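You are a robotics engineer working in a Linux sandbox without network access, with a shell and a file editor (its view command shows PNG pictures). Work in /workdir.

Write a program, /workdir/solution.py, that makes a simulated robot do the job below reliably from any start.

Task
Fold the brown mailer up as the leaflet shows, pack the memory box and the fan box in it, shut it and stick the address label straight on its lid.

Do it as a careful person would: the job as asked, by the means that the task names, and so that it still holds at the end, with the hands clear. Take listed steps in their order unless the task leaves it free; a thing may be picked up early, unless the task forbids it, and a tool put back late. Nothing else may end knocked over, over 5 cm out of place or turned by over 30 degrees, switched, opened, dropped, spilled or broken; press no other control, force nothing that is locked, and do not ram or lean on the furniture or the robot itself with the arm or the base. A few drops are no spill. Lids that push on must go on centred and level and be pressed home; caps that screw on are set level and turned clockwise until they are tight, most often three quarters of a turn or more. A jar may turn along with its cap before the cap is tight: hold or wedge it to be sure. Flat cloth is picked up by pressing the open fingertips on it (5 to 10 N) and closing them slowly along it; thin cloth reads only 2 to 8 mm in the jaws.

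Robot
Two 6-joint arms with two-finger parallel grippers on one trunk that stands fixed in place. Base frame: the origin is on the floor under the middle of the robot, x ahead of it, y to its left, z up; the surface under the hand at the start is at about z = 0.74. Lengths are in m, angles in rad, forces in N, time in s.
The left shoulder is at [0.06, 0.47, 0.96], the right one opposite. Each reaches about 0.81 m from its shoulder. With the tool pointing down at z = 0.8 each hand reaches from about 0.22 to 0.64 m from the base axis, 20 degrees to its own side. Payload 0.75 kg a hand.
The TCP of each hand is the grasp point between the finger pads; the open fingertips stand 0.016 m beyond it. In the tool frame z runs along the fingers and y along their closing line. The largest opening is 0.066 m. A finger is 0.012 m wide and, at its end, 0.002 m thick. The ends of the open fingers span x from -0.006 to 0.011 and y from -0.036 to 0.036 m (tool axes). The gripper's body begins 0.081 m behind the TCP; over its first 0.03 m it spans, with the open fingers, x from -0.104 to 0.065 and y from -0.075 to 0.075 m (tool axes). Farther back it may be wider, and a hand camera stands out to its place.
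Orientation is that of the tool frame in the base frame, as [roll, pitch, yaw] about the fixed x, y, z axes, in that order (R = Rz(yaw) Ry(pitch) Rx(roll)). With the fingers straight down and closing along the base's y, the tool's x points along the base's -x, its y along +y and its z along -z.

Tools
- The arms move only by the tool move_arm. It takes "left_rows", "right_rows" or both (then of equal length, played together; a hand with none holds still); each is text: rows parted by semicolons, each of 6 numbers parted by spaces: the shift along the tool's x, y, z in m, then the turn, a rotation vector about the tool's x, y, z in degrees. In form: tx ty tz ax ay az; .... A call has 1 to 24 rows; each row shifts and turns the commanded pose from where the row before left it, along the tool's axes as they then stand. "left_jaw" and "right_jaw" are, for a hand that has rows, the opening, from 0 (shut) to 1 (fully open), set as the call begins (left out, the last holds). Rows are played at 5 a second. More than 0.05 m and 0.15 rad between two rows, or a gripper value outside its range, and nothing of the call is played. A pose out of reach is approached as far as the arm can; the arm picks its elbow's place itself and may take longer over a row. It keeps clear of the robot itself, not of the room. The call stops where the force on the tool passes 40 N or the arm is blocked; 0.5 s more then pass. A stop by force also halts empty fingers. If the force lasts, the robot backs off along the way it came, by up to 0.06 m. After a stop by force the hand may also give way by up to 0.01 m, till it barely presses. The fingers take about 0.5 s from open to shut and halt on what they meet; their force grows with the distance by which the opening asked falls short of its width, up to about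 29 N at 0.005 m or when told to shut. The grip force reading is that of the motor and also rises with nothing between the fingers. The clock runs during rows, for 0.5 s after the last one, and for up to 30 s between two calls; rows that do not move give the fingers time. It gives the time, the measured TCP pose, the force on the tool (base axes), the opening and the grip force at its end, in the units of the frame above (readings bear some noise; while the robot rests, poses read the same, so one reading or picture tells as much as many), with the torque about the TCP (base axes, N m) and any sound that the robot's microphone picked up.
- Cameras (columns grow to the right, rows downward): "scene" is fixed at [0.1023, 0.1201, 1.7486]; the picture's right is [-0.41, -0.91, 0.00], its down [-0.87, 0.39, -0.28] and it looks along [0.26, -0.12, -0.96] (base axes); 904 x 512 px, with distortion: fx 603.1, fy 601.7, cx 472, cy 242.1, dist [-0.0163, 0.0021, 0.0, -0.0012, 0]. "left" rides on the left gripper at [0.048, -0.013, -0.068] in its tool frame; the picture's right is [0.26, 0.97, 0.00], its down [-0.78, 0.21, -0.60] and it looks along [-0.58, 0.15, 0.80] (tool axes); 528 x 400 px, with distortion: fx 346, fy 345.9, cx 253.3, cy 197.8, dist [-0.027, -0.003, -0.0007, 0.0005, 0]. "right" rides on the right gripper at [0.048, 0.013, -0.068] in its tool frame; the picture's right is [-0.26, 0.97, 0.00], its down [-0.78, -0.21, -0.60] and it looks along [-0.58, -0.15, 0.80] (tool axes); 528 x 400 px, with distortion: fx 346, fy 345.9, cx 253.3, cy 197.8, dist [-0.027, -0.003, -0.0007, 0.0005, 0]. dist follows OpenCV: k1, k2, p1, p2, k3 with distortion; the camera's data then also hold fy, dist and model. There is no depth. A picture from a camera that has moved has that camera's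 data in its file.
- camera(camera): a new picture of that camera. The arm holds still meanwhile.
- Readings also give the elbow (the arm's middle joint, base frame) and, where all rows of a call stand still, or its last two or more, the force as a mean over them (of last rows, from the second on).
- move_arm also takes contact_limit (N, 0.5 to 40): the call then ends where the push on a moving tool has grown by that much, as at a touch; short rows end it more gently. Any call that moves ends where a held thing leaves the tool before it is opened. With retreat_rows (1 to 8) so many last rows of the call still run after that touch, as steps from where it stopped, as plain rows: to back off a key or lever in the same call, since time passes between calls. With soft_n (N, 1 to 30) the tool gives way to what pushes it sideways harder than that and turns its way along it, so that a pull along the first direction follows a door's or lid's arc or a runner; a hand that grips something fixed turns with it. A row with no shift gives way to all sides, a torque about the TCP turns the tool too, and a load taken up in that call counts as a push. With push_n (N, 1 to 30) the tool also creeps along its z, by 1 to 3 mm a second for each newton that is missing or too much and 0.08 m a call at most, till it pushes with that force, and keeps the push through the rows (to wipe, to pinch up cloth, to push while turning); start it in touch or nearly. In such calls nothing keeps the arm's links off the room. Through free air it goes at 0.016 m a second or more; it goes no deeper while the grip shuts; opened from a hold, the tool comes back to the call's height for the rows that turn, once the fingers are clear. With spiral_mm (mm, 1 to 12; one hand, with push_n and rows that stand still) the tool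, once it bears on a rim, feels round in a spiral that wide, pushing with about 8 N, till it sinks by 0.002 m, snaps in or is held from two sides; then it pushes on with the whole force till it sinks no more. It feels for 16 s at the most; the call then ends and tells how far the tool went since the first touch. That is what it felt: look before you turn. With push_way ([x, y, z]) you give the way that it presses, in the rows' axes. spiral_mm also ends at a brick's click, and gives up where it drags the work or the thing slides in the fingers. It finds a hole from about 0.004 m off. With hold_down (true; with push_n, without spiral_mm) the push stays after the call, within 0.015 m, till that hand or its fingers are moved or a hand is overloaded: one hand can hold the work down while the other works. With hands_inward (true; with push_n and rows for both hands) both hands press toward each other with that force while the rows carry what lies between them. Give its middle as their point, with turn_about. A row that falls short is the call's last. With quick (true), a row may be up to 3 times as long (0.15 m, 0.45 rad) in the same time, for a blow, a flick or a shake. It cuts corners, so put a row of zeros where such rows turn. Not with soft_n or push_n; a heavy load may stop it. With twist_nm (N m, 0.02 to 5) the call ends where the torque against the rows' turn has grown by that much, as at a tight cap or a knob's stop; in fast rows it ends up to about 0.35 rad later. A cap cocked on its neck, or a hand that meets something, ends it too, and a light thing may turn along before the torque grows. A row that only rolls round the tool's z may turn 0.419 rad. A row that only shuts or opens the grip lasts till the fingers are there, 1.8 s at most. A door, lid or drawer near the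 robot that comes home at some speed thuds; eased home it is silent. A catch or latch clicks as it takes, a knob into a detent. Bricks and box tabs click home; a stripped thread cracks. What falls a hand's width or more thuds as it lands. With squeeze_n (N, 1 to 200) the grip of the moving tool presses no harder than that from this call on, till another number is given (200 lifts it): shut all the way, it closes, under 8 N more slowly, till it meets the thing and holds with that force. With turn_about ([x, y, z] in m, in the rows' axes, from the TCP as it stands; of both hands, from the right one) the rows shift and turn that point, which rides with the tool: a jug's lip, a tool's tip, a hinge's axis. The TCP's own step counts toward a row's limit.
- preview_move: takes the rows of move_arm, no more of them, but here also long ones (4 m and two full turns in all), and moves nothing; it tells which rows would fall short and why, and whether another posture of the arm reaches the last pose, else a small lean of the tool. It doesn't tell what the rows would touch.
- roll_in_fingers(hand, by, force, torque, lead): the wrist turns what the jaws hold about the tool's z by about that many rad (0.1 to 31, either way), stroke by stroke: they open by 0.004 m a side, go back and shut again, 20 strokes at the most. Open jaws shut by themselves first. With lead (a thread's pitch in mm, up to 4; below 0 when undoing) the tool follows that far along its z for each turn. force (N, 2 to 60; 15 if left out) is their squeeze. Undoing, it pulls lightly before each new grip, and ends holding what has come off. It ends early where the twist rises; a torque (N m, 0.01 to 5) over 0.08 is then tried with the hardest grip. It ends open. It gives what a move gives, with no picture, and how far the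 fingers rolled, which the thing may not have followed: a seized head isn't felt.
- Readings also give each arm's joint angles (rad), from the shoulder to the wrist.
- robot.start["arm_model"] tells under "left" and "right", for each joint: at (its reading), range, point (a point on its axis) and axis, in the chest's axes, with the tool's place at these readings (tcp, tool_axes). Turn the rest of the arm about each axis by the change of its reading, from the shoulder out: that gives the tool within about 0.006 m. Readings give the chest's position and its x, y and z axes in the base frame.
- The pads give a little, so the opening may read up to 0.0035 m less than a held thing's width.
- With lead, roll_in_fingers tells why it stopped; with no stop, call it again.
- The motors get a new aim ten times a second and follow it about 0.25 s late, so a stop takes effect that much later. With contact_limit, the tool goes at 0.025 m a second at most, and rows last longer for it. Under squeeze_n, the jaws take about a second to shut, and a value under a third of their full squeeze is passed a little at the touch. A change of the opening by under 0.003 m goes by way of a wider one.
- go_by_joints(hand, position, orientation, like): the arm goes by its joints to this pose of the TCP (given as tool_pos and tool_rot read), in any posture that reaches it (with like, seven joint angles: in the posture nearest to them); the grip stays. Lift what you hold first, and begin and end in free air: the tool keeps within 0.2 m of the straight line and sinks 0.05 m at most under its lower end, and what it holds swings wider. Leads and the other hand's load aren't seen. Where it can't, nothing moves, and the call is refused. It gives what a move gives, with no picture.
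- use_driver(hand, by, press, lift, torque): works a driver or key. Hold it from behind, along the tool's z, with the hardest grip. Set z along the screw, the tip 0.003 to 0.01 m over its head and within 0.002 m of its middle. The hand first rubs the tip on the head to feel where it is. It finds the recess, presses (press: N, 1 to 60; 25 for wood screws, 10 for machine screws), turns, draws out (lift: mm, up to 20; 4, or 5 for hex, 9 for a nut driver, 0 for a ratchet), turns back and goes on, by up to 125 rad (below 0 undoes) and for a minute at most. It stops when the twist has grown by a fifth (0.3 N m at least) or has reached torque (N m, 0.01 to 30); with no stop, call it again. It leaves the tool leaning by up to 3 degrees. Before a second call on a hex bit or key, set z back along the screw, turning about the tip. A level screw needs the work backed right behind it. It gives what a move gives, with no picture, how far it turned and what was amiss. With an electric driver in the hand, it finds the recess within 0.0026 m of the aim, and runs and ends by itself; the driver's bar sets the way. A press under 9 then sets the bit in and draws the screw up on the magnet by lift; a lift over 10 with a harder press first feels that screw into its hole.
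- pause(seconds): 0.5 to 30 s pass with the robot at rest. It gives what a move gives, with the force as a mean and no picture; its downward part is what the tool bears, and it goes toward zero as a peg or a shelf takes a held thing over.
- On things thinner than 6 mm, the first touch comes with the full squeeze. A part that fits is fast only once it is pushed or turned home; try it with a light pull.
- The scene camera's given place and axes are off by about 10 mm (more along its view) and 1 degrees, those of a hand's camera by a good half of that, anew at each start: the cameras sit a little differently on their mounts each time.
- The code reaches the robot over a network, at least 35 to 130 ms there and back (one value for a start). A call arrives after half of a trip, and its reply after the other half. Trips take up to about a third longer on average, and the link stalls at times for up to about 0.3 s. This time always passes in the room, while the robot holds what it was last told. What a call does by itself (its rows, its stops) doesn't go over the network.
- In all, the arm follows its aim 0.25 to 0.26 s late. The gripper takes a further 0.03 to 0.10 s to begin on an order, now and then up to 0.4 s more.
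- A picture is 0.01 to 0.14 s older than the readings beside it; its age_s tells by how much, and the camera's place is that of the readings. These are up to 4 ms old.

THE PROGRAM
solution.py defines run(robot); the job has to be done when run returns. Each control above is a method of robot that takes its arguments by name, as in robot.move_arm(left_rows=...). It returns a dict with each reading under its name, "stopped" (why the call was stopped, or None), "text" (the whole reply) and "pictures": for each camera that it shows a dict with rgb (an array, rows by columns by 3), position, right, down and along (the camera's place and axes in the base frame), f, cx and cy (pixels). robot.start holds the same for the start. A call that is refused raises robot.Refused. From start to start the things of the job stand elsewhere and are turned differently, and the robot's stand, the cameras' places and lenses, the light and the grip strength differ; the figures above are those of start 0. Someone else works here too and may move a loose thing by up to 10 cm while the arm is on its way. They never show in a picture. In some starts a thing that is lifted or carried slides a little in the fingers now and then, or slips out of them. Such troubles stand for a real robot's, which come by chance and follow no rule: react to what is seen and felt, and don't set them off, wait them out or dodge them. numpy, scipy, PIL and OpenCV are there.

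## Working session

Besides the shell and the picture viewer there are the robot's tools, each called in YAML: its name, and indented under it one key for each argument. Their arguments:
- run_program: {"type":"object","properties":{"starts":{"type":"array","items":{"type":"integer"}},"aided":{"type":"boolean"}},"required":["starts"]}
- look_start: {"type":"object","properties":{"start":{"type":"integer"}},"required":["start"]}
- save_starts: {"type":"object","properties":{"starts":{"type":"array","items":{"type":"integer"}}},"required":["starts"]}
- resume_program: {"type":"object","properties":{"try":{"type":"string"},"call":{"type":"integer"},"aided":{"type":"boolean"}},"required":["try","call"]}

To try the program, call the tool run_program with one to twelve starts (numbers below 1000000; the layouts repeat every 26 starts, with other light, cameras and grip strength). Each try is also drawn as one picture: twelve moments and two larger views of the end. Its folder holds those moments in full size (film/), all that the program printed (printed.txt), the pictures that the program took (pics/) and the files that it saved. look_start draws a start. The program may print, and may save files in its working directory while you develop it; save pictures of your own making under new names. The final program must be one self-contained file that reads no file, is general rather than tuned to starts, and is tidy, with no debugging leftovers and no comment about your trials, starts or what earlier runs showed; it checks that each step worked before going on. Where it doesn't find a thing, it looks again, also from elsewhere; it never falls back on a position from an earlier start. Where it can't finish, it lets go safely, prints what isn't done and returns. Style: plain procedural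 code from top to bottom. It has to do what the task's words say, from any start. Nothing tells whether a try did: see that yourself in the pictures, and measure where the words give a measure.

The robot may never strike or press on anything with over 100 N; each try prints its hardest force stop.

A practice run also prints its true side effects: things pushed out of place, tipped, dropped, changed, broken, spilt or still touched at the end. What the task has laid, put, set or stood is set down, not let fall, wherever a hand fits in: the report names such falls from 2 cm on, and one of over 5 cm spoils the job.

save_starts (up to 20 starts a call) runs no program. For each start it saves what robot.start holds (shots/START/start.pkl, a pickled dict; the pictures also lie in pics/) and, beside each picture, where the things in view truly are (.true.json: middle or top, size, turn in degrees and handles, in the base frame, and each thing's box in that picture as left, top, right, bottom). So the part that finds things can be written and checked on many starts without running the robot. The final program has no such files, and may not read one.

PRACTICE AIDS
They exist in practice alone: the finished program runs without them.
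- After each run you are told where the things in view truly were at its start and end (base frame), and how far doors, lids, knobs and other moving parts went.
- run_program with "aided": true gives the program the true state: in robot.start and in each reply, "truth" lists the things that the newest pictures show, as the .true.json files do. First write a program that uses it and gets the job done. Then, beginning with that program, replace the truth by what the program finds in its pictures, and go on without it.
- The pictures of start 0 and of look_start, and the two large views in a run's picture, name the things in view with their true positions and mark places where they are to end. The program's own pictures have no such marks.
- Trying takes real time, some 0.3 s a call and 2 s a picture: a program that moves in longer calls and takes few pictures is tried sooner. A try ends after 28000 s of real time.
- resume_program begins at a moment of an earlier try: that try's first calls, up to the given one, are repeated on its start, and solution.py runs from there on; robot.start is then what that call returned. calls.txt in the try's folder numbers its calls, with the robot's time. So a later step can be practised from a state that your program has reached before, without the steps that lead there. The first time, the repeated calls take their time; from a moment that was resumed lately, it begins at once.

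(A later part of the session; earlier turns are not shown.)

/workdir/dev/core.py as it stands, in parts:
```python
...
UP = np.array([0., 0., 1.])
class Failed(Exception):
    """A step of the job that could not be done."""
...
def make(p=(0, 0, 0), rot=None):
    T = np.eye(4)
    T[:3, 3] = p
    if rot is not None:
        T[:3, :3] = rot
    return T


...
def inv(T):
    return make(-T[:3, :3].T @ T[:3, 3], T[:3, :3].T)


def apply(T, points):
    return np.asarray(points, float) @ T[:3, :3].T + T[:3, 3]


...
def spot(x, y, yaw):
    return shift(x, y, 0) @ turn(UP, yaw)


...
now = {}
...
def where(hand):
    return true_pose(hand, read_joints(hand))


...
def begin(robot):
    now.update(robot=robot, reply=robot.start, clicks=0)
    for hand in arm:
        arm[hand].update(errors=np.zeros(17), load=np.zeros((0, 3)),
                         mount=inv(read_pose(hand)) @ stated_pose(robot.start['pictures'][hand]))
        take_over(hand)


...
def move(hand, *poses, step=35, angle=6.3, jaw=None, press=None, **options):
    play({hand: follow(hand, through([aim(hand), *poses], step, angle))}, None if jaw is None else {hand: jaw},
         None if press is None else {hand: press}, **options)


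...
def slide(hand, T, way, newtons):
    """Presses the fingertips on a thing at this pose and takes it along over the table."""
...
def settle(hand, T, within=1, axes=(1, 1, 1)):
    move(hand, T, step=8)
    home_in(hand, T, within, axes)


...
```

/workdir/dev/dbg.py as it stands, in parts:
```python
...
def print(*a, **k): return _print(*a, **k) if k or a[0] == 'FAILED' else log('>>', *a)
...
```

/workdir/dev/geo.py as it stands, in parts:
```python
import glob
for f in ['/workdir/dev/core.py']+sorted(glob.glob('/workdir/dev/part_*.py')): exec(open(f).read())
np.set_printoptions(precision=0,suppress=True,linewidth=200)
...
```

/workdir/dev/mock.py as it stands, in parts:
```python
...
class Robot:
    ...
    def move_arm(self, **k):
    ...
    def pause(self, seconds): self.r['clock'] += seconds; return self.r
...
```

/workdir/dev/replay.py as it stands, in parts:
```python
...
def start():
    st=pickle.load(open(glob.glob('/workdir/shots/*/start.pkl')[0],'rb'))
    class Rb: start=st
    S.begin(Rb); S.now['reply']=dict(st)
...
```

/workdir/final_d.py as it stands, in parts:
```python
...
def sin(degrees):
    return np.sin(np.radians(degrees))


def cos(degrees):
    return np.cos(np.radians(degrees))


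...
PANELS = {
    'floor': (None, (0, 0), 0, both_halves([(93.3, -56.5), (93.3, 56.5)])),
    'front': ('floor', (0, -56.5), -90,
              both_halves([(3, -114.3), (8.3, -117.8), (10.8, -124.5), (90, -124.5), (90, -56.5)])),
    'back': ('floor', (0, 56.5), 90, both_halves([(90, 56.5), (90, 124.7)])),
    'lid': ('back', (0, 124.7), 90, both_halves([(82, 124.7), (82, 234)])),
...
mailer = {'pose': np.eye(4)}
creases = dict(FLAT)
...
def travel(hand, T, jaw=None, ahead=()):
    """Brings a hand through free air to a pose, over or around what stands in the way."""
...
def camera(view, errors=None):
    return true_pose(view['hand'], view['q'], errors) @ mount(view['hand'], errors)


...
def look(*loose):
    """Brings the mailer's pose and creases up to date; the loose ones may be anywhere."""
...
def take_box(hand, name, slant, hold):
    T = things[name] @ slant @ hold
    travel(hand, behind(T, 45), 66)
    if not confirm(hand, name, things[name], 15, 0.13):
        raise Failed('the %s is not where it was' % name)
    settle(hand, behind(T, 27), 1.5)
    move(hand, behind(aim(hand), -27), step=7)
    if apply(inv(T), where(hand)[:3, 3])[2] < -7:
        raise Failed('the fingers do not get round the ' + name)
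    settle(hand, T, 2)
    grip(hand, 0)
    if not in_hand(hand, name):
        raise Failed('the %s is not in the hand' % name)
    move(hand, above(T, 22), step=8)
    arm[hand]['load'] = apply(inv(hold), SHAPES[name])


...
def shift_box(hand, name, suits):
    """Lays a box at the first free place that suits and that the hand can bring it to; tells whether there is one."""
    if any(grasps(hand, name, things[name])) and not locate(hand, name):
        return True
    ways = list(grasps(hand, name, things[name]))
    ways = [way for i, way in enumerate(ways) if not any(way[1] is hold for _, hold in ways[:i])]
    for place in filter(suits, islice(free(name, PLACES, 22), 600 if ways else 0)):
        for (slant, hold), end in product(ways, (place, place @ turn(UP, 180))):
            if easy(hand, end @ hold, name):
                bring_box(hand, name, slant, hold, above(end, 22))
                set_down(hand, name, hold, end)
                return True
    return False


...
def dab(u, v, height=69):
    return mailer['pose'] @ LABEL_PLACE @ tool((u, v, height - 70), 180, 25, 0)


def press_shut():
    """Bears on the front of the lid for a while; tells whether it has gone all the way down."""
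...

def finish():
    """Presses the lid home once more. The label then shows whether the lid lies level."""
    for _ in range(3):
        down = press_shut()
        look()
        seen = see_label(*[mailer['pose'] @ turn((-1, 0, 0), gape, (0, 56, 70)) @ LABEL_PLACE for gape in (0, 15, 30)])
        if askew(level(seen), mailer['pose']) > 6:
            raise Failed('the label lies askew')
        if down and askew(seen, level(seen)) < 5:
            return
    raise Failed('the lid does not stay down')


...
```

View /tmp/a.png

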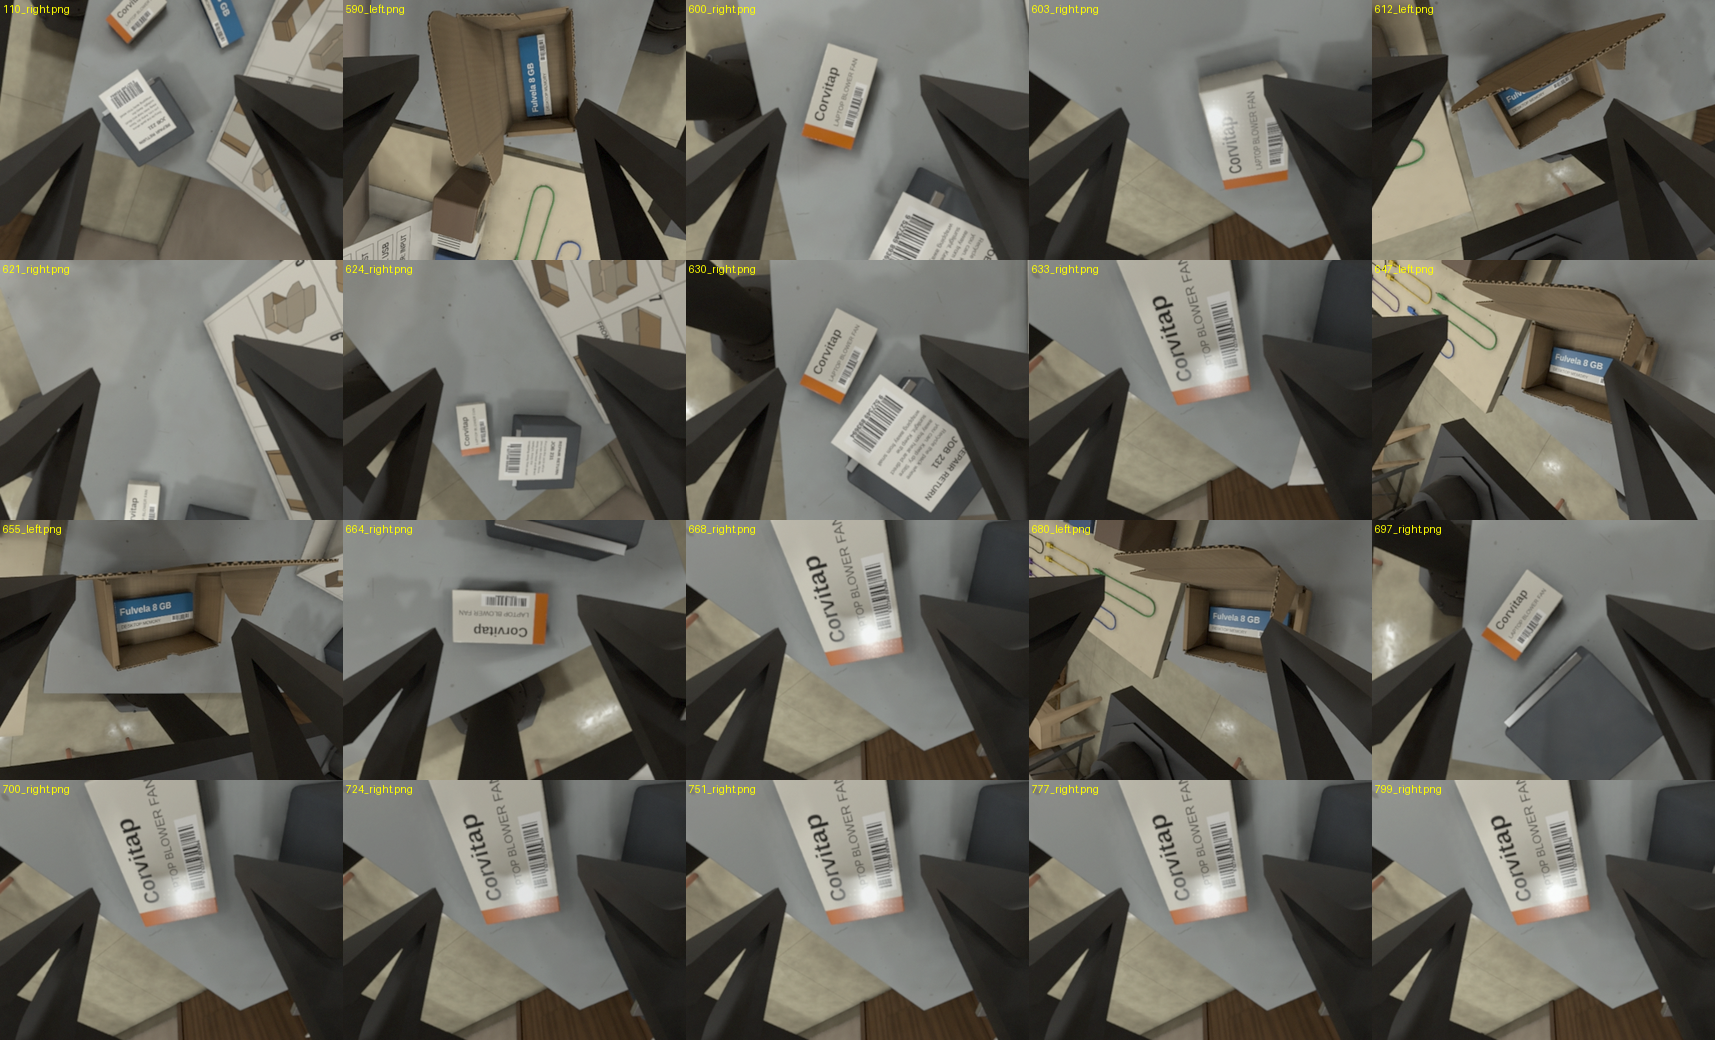

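```bash
cd /workdir && cat > solution.py <<'E'
import numpy as np
from scipy.spatial.transform import Rotation as Ro
def run(robot):
    S={'r':robot.start}
    v=np.array([np.cos(np.radians(16)),np.sin(np.radians(16)),0]); z=np.array([0,0,1.])
    R0=Ro.from_euler('xyz',robot.start['left_tool_rot']).as_matrix(); p0=np.array(robot.start['left_tool_pos'])
    def go(dv,dz,n=4):
        d=R0.T@(dv*v+dz*z)/1000/n
        S['r']=robot.move_arm(left_rows=';'.join(['%f %f %f 0 0 0'%tuple(d)]*n))
    def see(tag):
        T={}
        for c in ('left','scene'):
            r=robot.camera(camera=c); T.update({t['name']:t for t in r['truth']})
        r=S['r']; p=(np.array(r['left_tool_pos'])-p0)*1000; F=np.array(r['left_ft_force'])
        print(tag,'v%.1f z%.1f Fv%.0f Fz%.0f'%(p@v,p[2],F@v,F[2]),*['%s=%.1f'%(n[13:],t['now']) for n,t in T.items() if 'now' in t and any(k in n for k in('lid','tuck','back wall','front wall'))],*[(n,t['centre'],t.get('yaw'),t.get('tilt')) for n,t in T.items() if n in('brown mailer lid','memory box','fan box')])
    see('pressed')
    go(0,45,6); see('up'); robot.pause(seconds=20); see('up20')
    go(0,-45,8); see('down'); go(-6,0); see('f6'); go(-6,0); see('f12'); robot.pause(seconds=6); go(0,45,6); see('up'); robot.pause(seconds=20); see('up20')
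    go(12,0); go(0,-45,8); go(-12,0); see('f12'); go(-6,0); see('f18'); go(-6,0); see('f24'); robot.pause(seconds=6); go(0,45,6); see('up'); robot.pause(seconds=20); see('up20')
E
```

```text
(no output)
```

resume_program:
  try: "096_start295"
  call: 831
  aided: true

```text
start 295: the program ran to its end; ended at 1741 s after 42 calls; force stops 0; side effects: none; picture: runs/097_start295/film.png
truly, at the start (base frame, m): brown mailer middle [0.406, 0.35, 0.741], turned -65.0 degrees; memory box middle [0.517, -0.026, 0.748], turned -107.0 degrees; brown mailer inside top [0.41, 0.352, 0.743], turned -65.0 degrees; fan box middle [0.379, 0.068, 0.751], turned -88.0 degrees; address label middle [0.401, -0.208, 0.815], turned -73.0 degrees; brown mailer back wall middle [0.488, 0.389, 0.741], turned to -0.0 degrees (shut 90.0, open 0.0); brown mailer left back ear middle [0.438, 0.492, 0.741], turned to 0.0 degrees (shut 90.0, open 0.0); brown mailer lid middle [0.569, 0.427, 0.741], turned to -0.0 degrees (shut 90.0, open 0.0); brown mailer right back ear middle [0.536, 0.284, 0.741], turned to 0.0 degrees (shut 90.0, open 0.0); brown mailer left outer wall middle [0.352, 0.466, 0.741], turned to -0.0 degrees (shut 90.0, open 0.0); brown mailer right outer wall middle [0.46, 0.235, 0.741], turned to -0.0 degrees (shut 90.0, open 0.0); brown mailer left lid wing middle [0.523, 0.524, 0.741], turned to 0.0 degrees (shut 90.0, open 0.0); brown mailer front wall middle [0.324, 0.312, 0.741], turned to 0.0 degrees (shut 90.0, open 0.0); brown mailer right lid wing middle [0.614, 0.329, 0.741], turned to 0.0 degrees (shut 90.0, open 0.0); brown mailer left wall top middle [0.336, 0.5, 0.741], turned to 0.0 degrees (shut 90.0, open 0.0); brown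 mailer left front ear middle [0.277, 0.417, 0.741], turned to -0.0 degrees (shut 90.0, open 0.0)
truly, at the end (base frame, m): brown mailer middle [0.356, 0.169, 0.741], turned -76.0 degrees; address label middle [0.357, 0.148, 0.809], turned -76.0 degrees; brown mailer lid middle [0.357, 0.169, 0.807], turned to 92.0 degrees (shut 90.0, open 0.0); brown mailer front wall middle [0.298, 0.154, 0.775], turned to 84.7 degrees (shut 90.0, open 0.0); brown mailer tuck flap middle [0.304, 0.155, 0.774], turned to 87.4 degrees (shut 90.0, open 0.0); brown mailer left wall top middle [0.333, 0.256, 0.809], turned to 91.2 degrees (shut 90.0, open 0.0); brown mailer left inner wall middle [0.334, 0.252, 0.776], turned to 88.2 degrees (shut 90.0, open 0.0); brown mailer right wall top middle [0.378, 0.081, 0.809], turned to 93.1 degrees (shut 90.0, open 0.0); brown mailer left outer wall middle [0.333, 0.259, 0.776], turned to 89.6 degrees (shut 90.0, open 0.0); brown mailer right front ear middle [0.345, 0.073, 0.776], turned to 89.5 degrees (shut 90.0, open 0.0); brown mailer right inner wall middle [0.377, 0.085, 0.776], turned to 86.3 degrees (shut 90.0, open 0.0); brown mailer back wall middle [0.41, 0.183, 0.776], turned to 90.4 degrees (shut 90.0, open 0.0); brown mailer right outer wall middle [0.379, 0.078, 0.776], turned to 89.6 degrees (shut 90.0, open 0.0); label feeder middle [0.426, -0.201, 0.777], turned -73.0 degrees; mailer leaflet middle [0.68, -0.071, 0.873], turned -92.0 degrees
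truly, parts that move: brown mailer back wall turns from 90 (shut) to 0 (open) degrees: -0 at the start, -0.1 to 150.9 on the way, 90.4 at the end; brown mailer left back ear turns from 90 (shut) to 0 (open) degrees: 0 at the start, -39.9 to 147.6 on the way, 89.5 at the end; brown mailer lid turns from 90 (shut) to 0 (open) degrees: -0 at the start, -3.1 to 96.5 on the way, 92 at the end; brown mailer right back ear turns from 90 (shut) to 0 (open) degrees: 0 at the start, -39.9 to 141.8 on the way, 89.5 at the end; brown mailer left outer wall turns from 90 (shut) to 0 (open) degrees: -0 at the start, -0.6 to 90.4 on the way, 89.6 at the end; brown mailer right outer wall turns from 90 (shut) to 0 (open) degrees: -0 at the start, -1.3 to 90.4 on the way, 89.6 at the end; brown mailer left lid wing turns from 90 (shut) to 0 (open) degrees: 0 at the start, -0.9 to 158.8 on the way, 90.4 at the end; brown mailer front wall turns from 90 (shut) to 0 (open) degrees: 0 at the start, 0 to 144.8 on the way, 84.7 at the end
z23.0 Fv1 Fz-5 lid=92.5 tuck flap=86.0 front wall=85.2 back wall=86.2 ('memory box', [0.358, 0.175, 0.773], -73.0, 0) ('fan box', [0.36, 0.178, 0.754], -72.0, 0) ('brown mailer lid', [0.368, 0.178, 0.811], None, None)
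down v-2.9 z0.0 Fv-2 Fz20 lid=96.3 tuck flap=82.7 front wall=85.2 back wall=86.1 ('memory box', [0.36, 0.173, 0.773], -73.0, 0) ('fan box', [0.362, 0.175, 0.754], -72.0, 0) ('brown mailer lid', [0.37, 0.176, 0.807], None, None)
f6 v-3.0 z-0.2 Fv2 Fz17 lid=96.4 tuck flap=82.7 front wall=85.2 back wall=86.1 ('memory box', [0.36, 0.172, 0.773], -73.0, 0) ('fan box', [0.362, 0.175, 0.754], -72.0, 0) ('brown mailer lid', [0.37, 0.175, 0.807], None, None)
f12 v-3.2 z-0.2 Fv4 Fz14 lid=96.3 tuck flap=82.7 front wall=85.2 back wall=86.1 ('memory box', [0.36, 0.172, 0.773], -73.0, 0) ('fan box', [0.362, 0.175, 0.754], -72.0, 0) ('brown mailer lid', [0.37, 0.175, 0.807], None, None)
up v-18.0 z25.2 Fv1 Fz-6 lid=93.5 tuck flap=85.5 front wall=85.2 back wall=87.6 ('memory box', [0.354, 0.173, 0.773], -73.0, 0) ('fan box', [0.357, 0.175, 0.754], -73.0, 0) ('brown mailer lid', [0.361, 0.175, 0.808], None, None)
up20 v-18.0 z25.2 Fv1 Fz-6 lid=93.5 tuck flap=85.5 front wall=85.2 back wall=87.6 ('memory box', [0.354, 0.173, 0.773], -73.0, 0) ('fan box', [0.357, 0.175, 0.754], -73.0, 0) ('brown mailer lid', [0.361, 0.175, 0.808], None, None)
f12 v-3.4 z0.2 Fv4 Fz14 lid=95.0 tuck flap=84.1 front wall=85.2 back wall=87.4 ('memory box', [0.357, 0.17, 0.773], -73.0, 0) ('fan box', [0.359, 0.172, 0.754], -72.0, 0) ('brown mailer lid', [0.364, 0.172, 0.807], None, None)
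f18 v-6.7 z0.0 Fv7 Fz13 lid=92.4 tuck flap=87.0 front wall=85.1 back wall=90.0 ('memory box', [0.357, 0.17, 0.773], -73.0, 0) ('fan box', [0.359, 0.172, 0.754], -72.0, 0) ('brown mailer lid', [0.361, 0.171, 0.807], None, None)
f24 v-10.6 z1.0 Fv8 Fz12 lid=92.4 tuck flap=87.0 front wall=85.1 back wall=90.1 ('memory box', [0.355, 0.169, 0.776], -73.0, 3) ('fan box', [0.358, 0.171, 0.757], -72.0, 3) ('brown mailer lid', [0.357, 0.17, 0.81], None, None)
up v-29.2 z24.6 Fv0 Fz-5 lid=92.0 front wall=84.7 tuck flap=87.4 back wall=90.4 ('memory box', [0.352, 0.168, 0.773], -74.0, 0) ('fan box', [0.355, 0.169, 0.754], -73.0, 0) ('brown mailer lid', [0.357, 0.169, 0.807], None, None)
up20 v-29.2 z24.6 Fv0 Fz-5 lid=92.0 front wall=84.7 tuck flap=87.4 back wall=90.4 ('memory box', [0.352, 0.168, 0.773], -74.0, 0) ('fan box', [0.355, 0.169, 0.754], -73.0, 0) ('brown mailer lid', [0.357, 0.169, 0.807], None, None)
```

```bash
cd /workdir && python3 - <<'E'
import glob
def sub(a,b):
    n=0
    for f in ['dev/core.py']+sorted(glob.glob('dev/part_*.py')):
        s=open(f).read()
        if a in s: n+=s.count(a); open(f,'w').write(s.replace(a,b))
    assert n==1,(a,n)
sub("reply=robot.start, clicks=0)","reply=robot.start, clicks=0, misses=0)")
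sub("        raise Failed('the fingers do not get round the ' + name)\n    settle(hand, T, 2)\n","        now['misses'] += 1\n        raise Failed('the fingers do not get round the ' + name)\n    now['misses'] = 0\n    settle(hand, T, 2)\n")
sub("for _, hold in ways[:i])]\n","for _, hold in ways[:i])]\n    ways = ways[now['misses']:] + ways[:now['misses']]\n")
sub('''def finish():
''','''def seat_lid():
    """Draws the lid a little forward: the back wall comes upright, and the tuck flap bears on the front wall."""
    travel(L, dab(-55, 0, 100), 0)
    slide(L, dab(-55, 0, 67), -3 * mailer['pose'][:3, 1], 8)


def finish():
''')
sub("        down = press_shut()\n        look()\n","        down = press_shut()\n        if down:\n            seat_lid()\n        look()\n")
E
dev/final final_e.py; cp final_e.py solution.py; cat >> solution.py <<'E'


def run(robot):
    class W:
        Refused = robot.Refused
        def __getattr__(s, n): return getattr(robot, n)
    w = W(); a = robot.camera(camera='left'); b = robot.camera(camera='right')
    w.start = dict(robot.start, pictures={**a['pictures'], **b['pictures']})
    begin(w)
    mailer['pose'] = spot(0, 0, -74); mailer['pose'] = make((where(L) - dab(-20, -42, 66))[:3, 3]) @ mailer['pose']
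    creases.update(dict.fromkeys(PANELS, 90.)); creases['floor'] = 0.
    def see(tag):
        T = {t['name']: t for t in robot.camera(camera='left')['truth']}
        print(tag, np.round(apply(inv(mailer['pose']), where(L)[:3, 3])), *['%s=%.1f' % (n[13:], t['now']) for n, t in T.items() if 'now' in t and n[13:] in ('lid', 'back wall')], *[(n[-5:], t['centre'], t.get('yaw')) for n, t in T.items() if n in ('brown mailer lid', 'address label', 'fan box')])
    move(L, dab(-20, -42, 100), step=5, press=0 * UP); see('up')
    press_shut(); see('pressed')
    seat_lid(); see('seated')
    press_shut(); see('pressed')
    seat_lid(); see('seated')
E
```

```text
undefined set() unused set() lines 2351 long 0
```

resume_program:
  try: "096_start295"
  call: 831
  aided: true

```text
start 295: the program ran to its end; ended at 1693 s after 33 calls; force stops 0; side effects: none; picture: runs/098_start295/film.png
truly, at the start (base frame, m): brown mailer middle [0.406, 0.35, 0.741], turned -65.0 degrees; memory box middle [0.517, -0.026, 0.748], turned -107.0 degrees; brown mailer inside top [0.41, 0.352, 0.743], turned -65.0 degrees; fan box middle [0.379, 0.068, 0.751], turned -88.0 degrees; address label middle [0.401, -0.208, 0.815], turned -73.0 degrees; brown mailer back wall middle [0.488, 0.389, 0.741], turned to -0.0 degrees (shut 90.0, open 0.0); brown mailer left back ear middle [0.438, 0.492, 0.741], turned to 0.0 degrees (shut 90.0, open 0.0); brown mailer lid middle [0.569, 0.427, 0.741], turned to -0.0 degrees (shut 90.0, open 0.0); brown mailer right back ear middle [0.536, 0.284, 0.741], turned to 0.0 degrees (shut 90.0, open 0.0); brown mailer left outer wall middle [0.352, 0.466, 0.741], turned to -0.0 degrees (shut 90.0, open 0.0); brown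 mailer right outer wall middle [0.46, 0.235, 0.741], turned to -0.0 degrees (shut 90.0, open 0.0); brown mailer left lid wing middle [0.523, 0.524, 0.741], turned to 0.0 degrees (shut 90.0, open 0.0); brown mailer front wall middle [0.324, 0.312, 0.741], turned to 0.0 degrees (shut 90.0, open 0.0); brown mailer right lid wing middle [0.614, 0.329, 0.741], turned to 0.0 degrees (shut 90.0, open 0.0); brown mailer left wall top middle [0.336, 0.5, 0.741], turned to 0.0 degrees (shut 90.0, open 0.0); brown mailer left front ear middle [0.277, 0.417, 0.741], turned to -0.0 degrees (shut 90.0, open 0.0)
truly, at the end (base frame, m): brown mailer middle [0.356, 0.164, 0.741], turned -72.0 degrees; address label middle [0.358, 0.144, 0.809], turned -72.0 degrees; brown mailer left wall top middle [0.328, 0.25, 0.809], turned to 91.2 degrees (shut 90.0, open 0.0); brown mailer lid middle [0.357, 0.165, 0.807], turned to 92.0 degrees (shut 90.0, open 0.0); brown mailer left inner wall middle [0.33, 0.247, 0.776], turned to 88.1 degrees (shut 90.0, open 0.0); brown mailer left outer wall middle [0.327, 0.254, 0.776], turned to 89.6 degrees (shut 90.0, open 0.0); brown mailer back wall middle [0.409, 0.182, 0.776], turned to 90.4 degrees (shut 90.0, open 0.0); brown mailer tuck flap middle [0.305, 0.148, 0.774], turned to 87.4 degrees (shut 90.0, open 0.0); brown mailer front wall middle [0.299, 0.146, 0.775], turned to 84.7 degrees (shut 90.0, open 0.0); brown mailer right wall top middle [0.383, 0.079, 0.809], turned to 93.6 degrees (shut 90.0, open 0.0); brown mailer right inner wall middle [0.382, 0.082, 0.776], turned to 85.8 degrees (shut 90.0, open 0.0); brown mailer right outer wall middle [0.384, 0.075, 0.776], turned to 89.6 degrees (shut 90.0, open 0.0); brown mailer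 right front ear middle [0.351, 0.068, 0.776], turned to 89.5 degrees (shut 90.0, open 0.0); label feeder middle [0.426, -0.201, 0.777], turned -73.0 degrees; mailer leaflet middle [0.68, -0.071, 0.873], turned -92.0 degrees
truly, parts that move: brown mailer back wall turns from 90 (shut) to 0 (open) degrees: -0 at the start, -0 to 90.4 on the way, 90.4 at the end; brown mailer left back ear turns from 90 (shut) to 0 (open) degrees: 0 at the start, 0 to 0 on the way, 0 at the end; brown mailer lid turns from 90 (shut) to 0 (open) degrees: -0 at the start, -0 to 96.4 on the way, 92 at the end; brown mailer right back ear turns from 90 (shut) to 0 (open) degrees: 0 at the start, 0 to 0 on the way, 0 at the end; brown mailer left outer wall turns from 90 (shut) to 0 (open) degrees: -0 at the start, -0 to 89.6 on the way, 89.6 at the end; brown mailer right outer wall turns from 90 (shut) to 0 (open) degrees: -0 at the start, -0 to 89.6 on the way, 89.6 at the end; brown mailer left lid wing turns from 90 (shut) to 0 (open) degrees: 0 at the start, 0 to 0 on the way, 0 at the end; brown mailer front wall turns from 90 (shut) to 0 (open) degrees: 0 at the start, 0 to 85.2 on the way, 84.7 at the end
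up [ -6. -46.  93.] lid=92.5 back wall=86.1 ('label', [0.373, 0.153, 0.813], -74.0) ('r lid', [0.372, 0.174, 0.811], None)
pressed [ -1. -44. 100.] lid=92.5 back wall=86.1 ('label', [0.373, 0.154, 0.813], -74.0) ('r lid', [0.372, 0.175, 0.811], None)
seated [-37.  -2. 107.] lid=92.3 back wall=90.1 ('label', [0.366, 0.149, 0.809], -73.0) ('r lid', [0.364, 0.17, 0.807], None)
pressed [ -1. -42. 100.] lid=92.3 back wall=90.1 ('label', [0.365, 0.149, 0.809], -73.0) ('r lid', [0.364, 0.17, 0.807], None)
seated [-36.  -2. 107.] lid=92.0 back wall=90.4 ('label', [0.358, 0.144, 0.809], -72.0) ('r lid', [0.357, 0.165, 0.807], None)
```

```bash
cd /workdir && cp final_e.py solution.py && diff final_d.py solution.py
```

```text
262c262
<     now.update(robot=robot, reply=robot.start, clicks=0)
---
>     now.update(robot=robot, reply=robot.start, clicks=0, misses=0)
1223a1224
>         now['misses'] += 1
1224a1226
>     now['misses'] = 0
1289a1292
>     ways = ways[now['misses']:] + ways[:now['misses']]
2293a2297,2302
> def seat_lid():
>     """Draws the lid a little forward: the back wall comes upright, and the tuck flap bears on the front wall."""
>     travel(L, dab(-55, 0, 100), 0)
>     slide(L, dab(-55, 0, 67), -3 * mailer['pose'][:3, 1], 8)
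> 
> 
2297a2307,2308
>         if down:
>             seat_lid()
```

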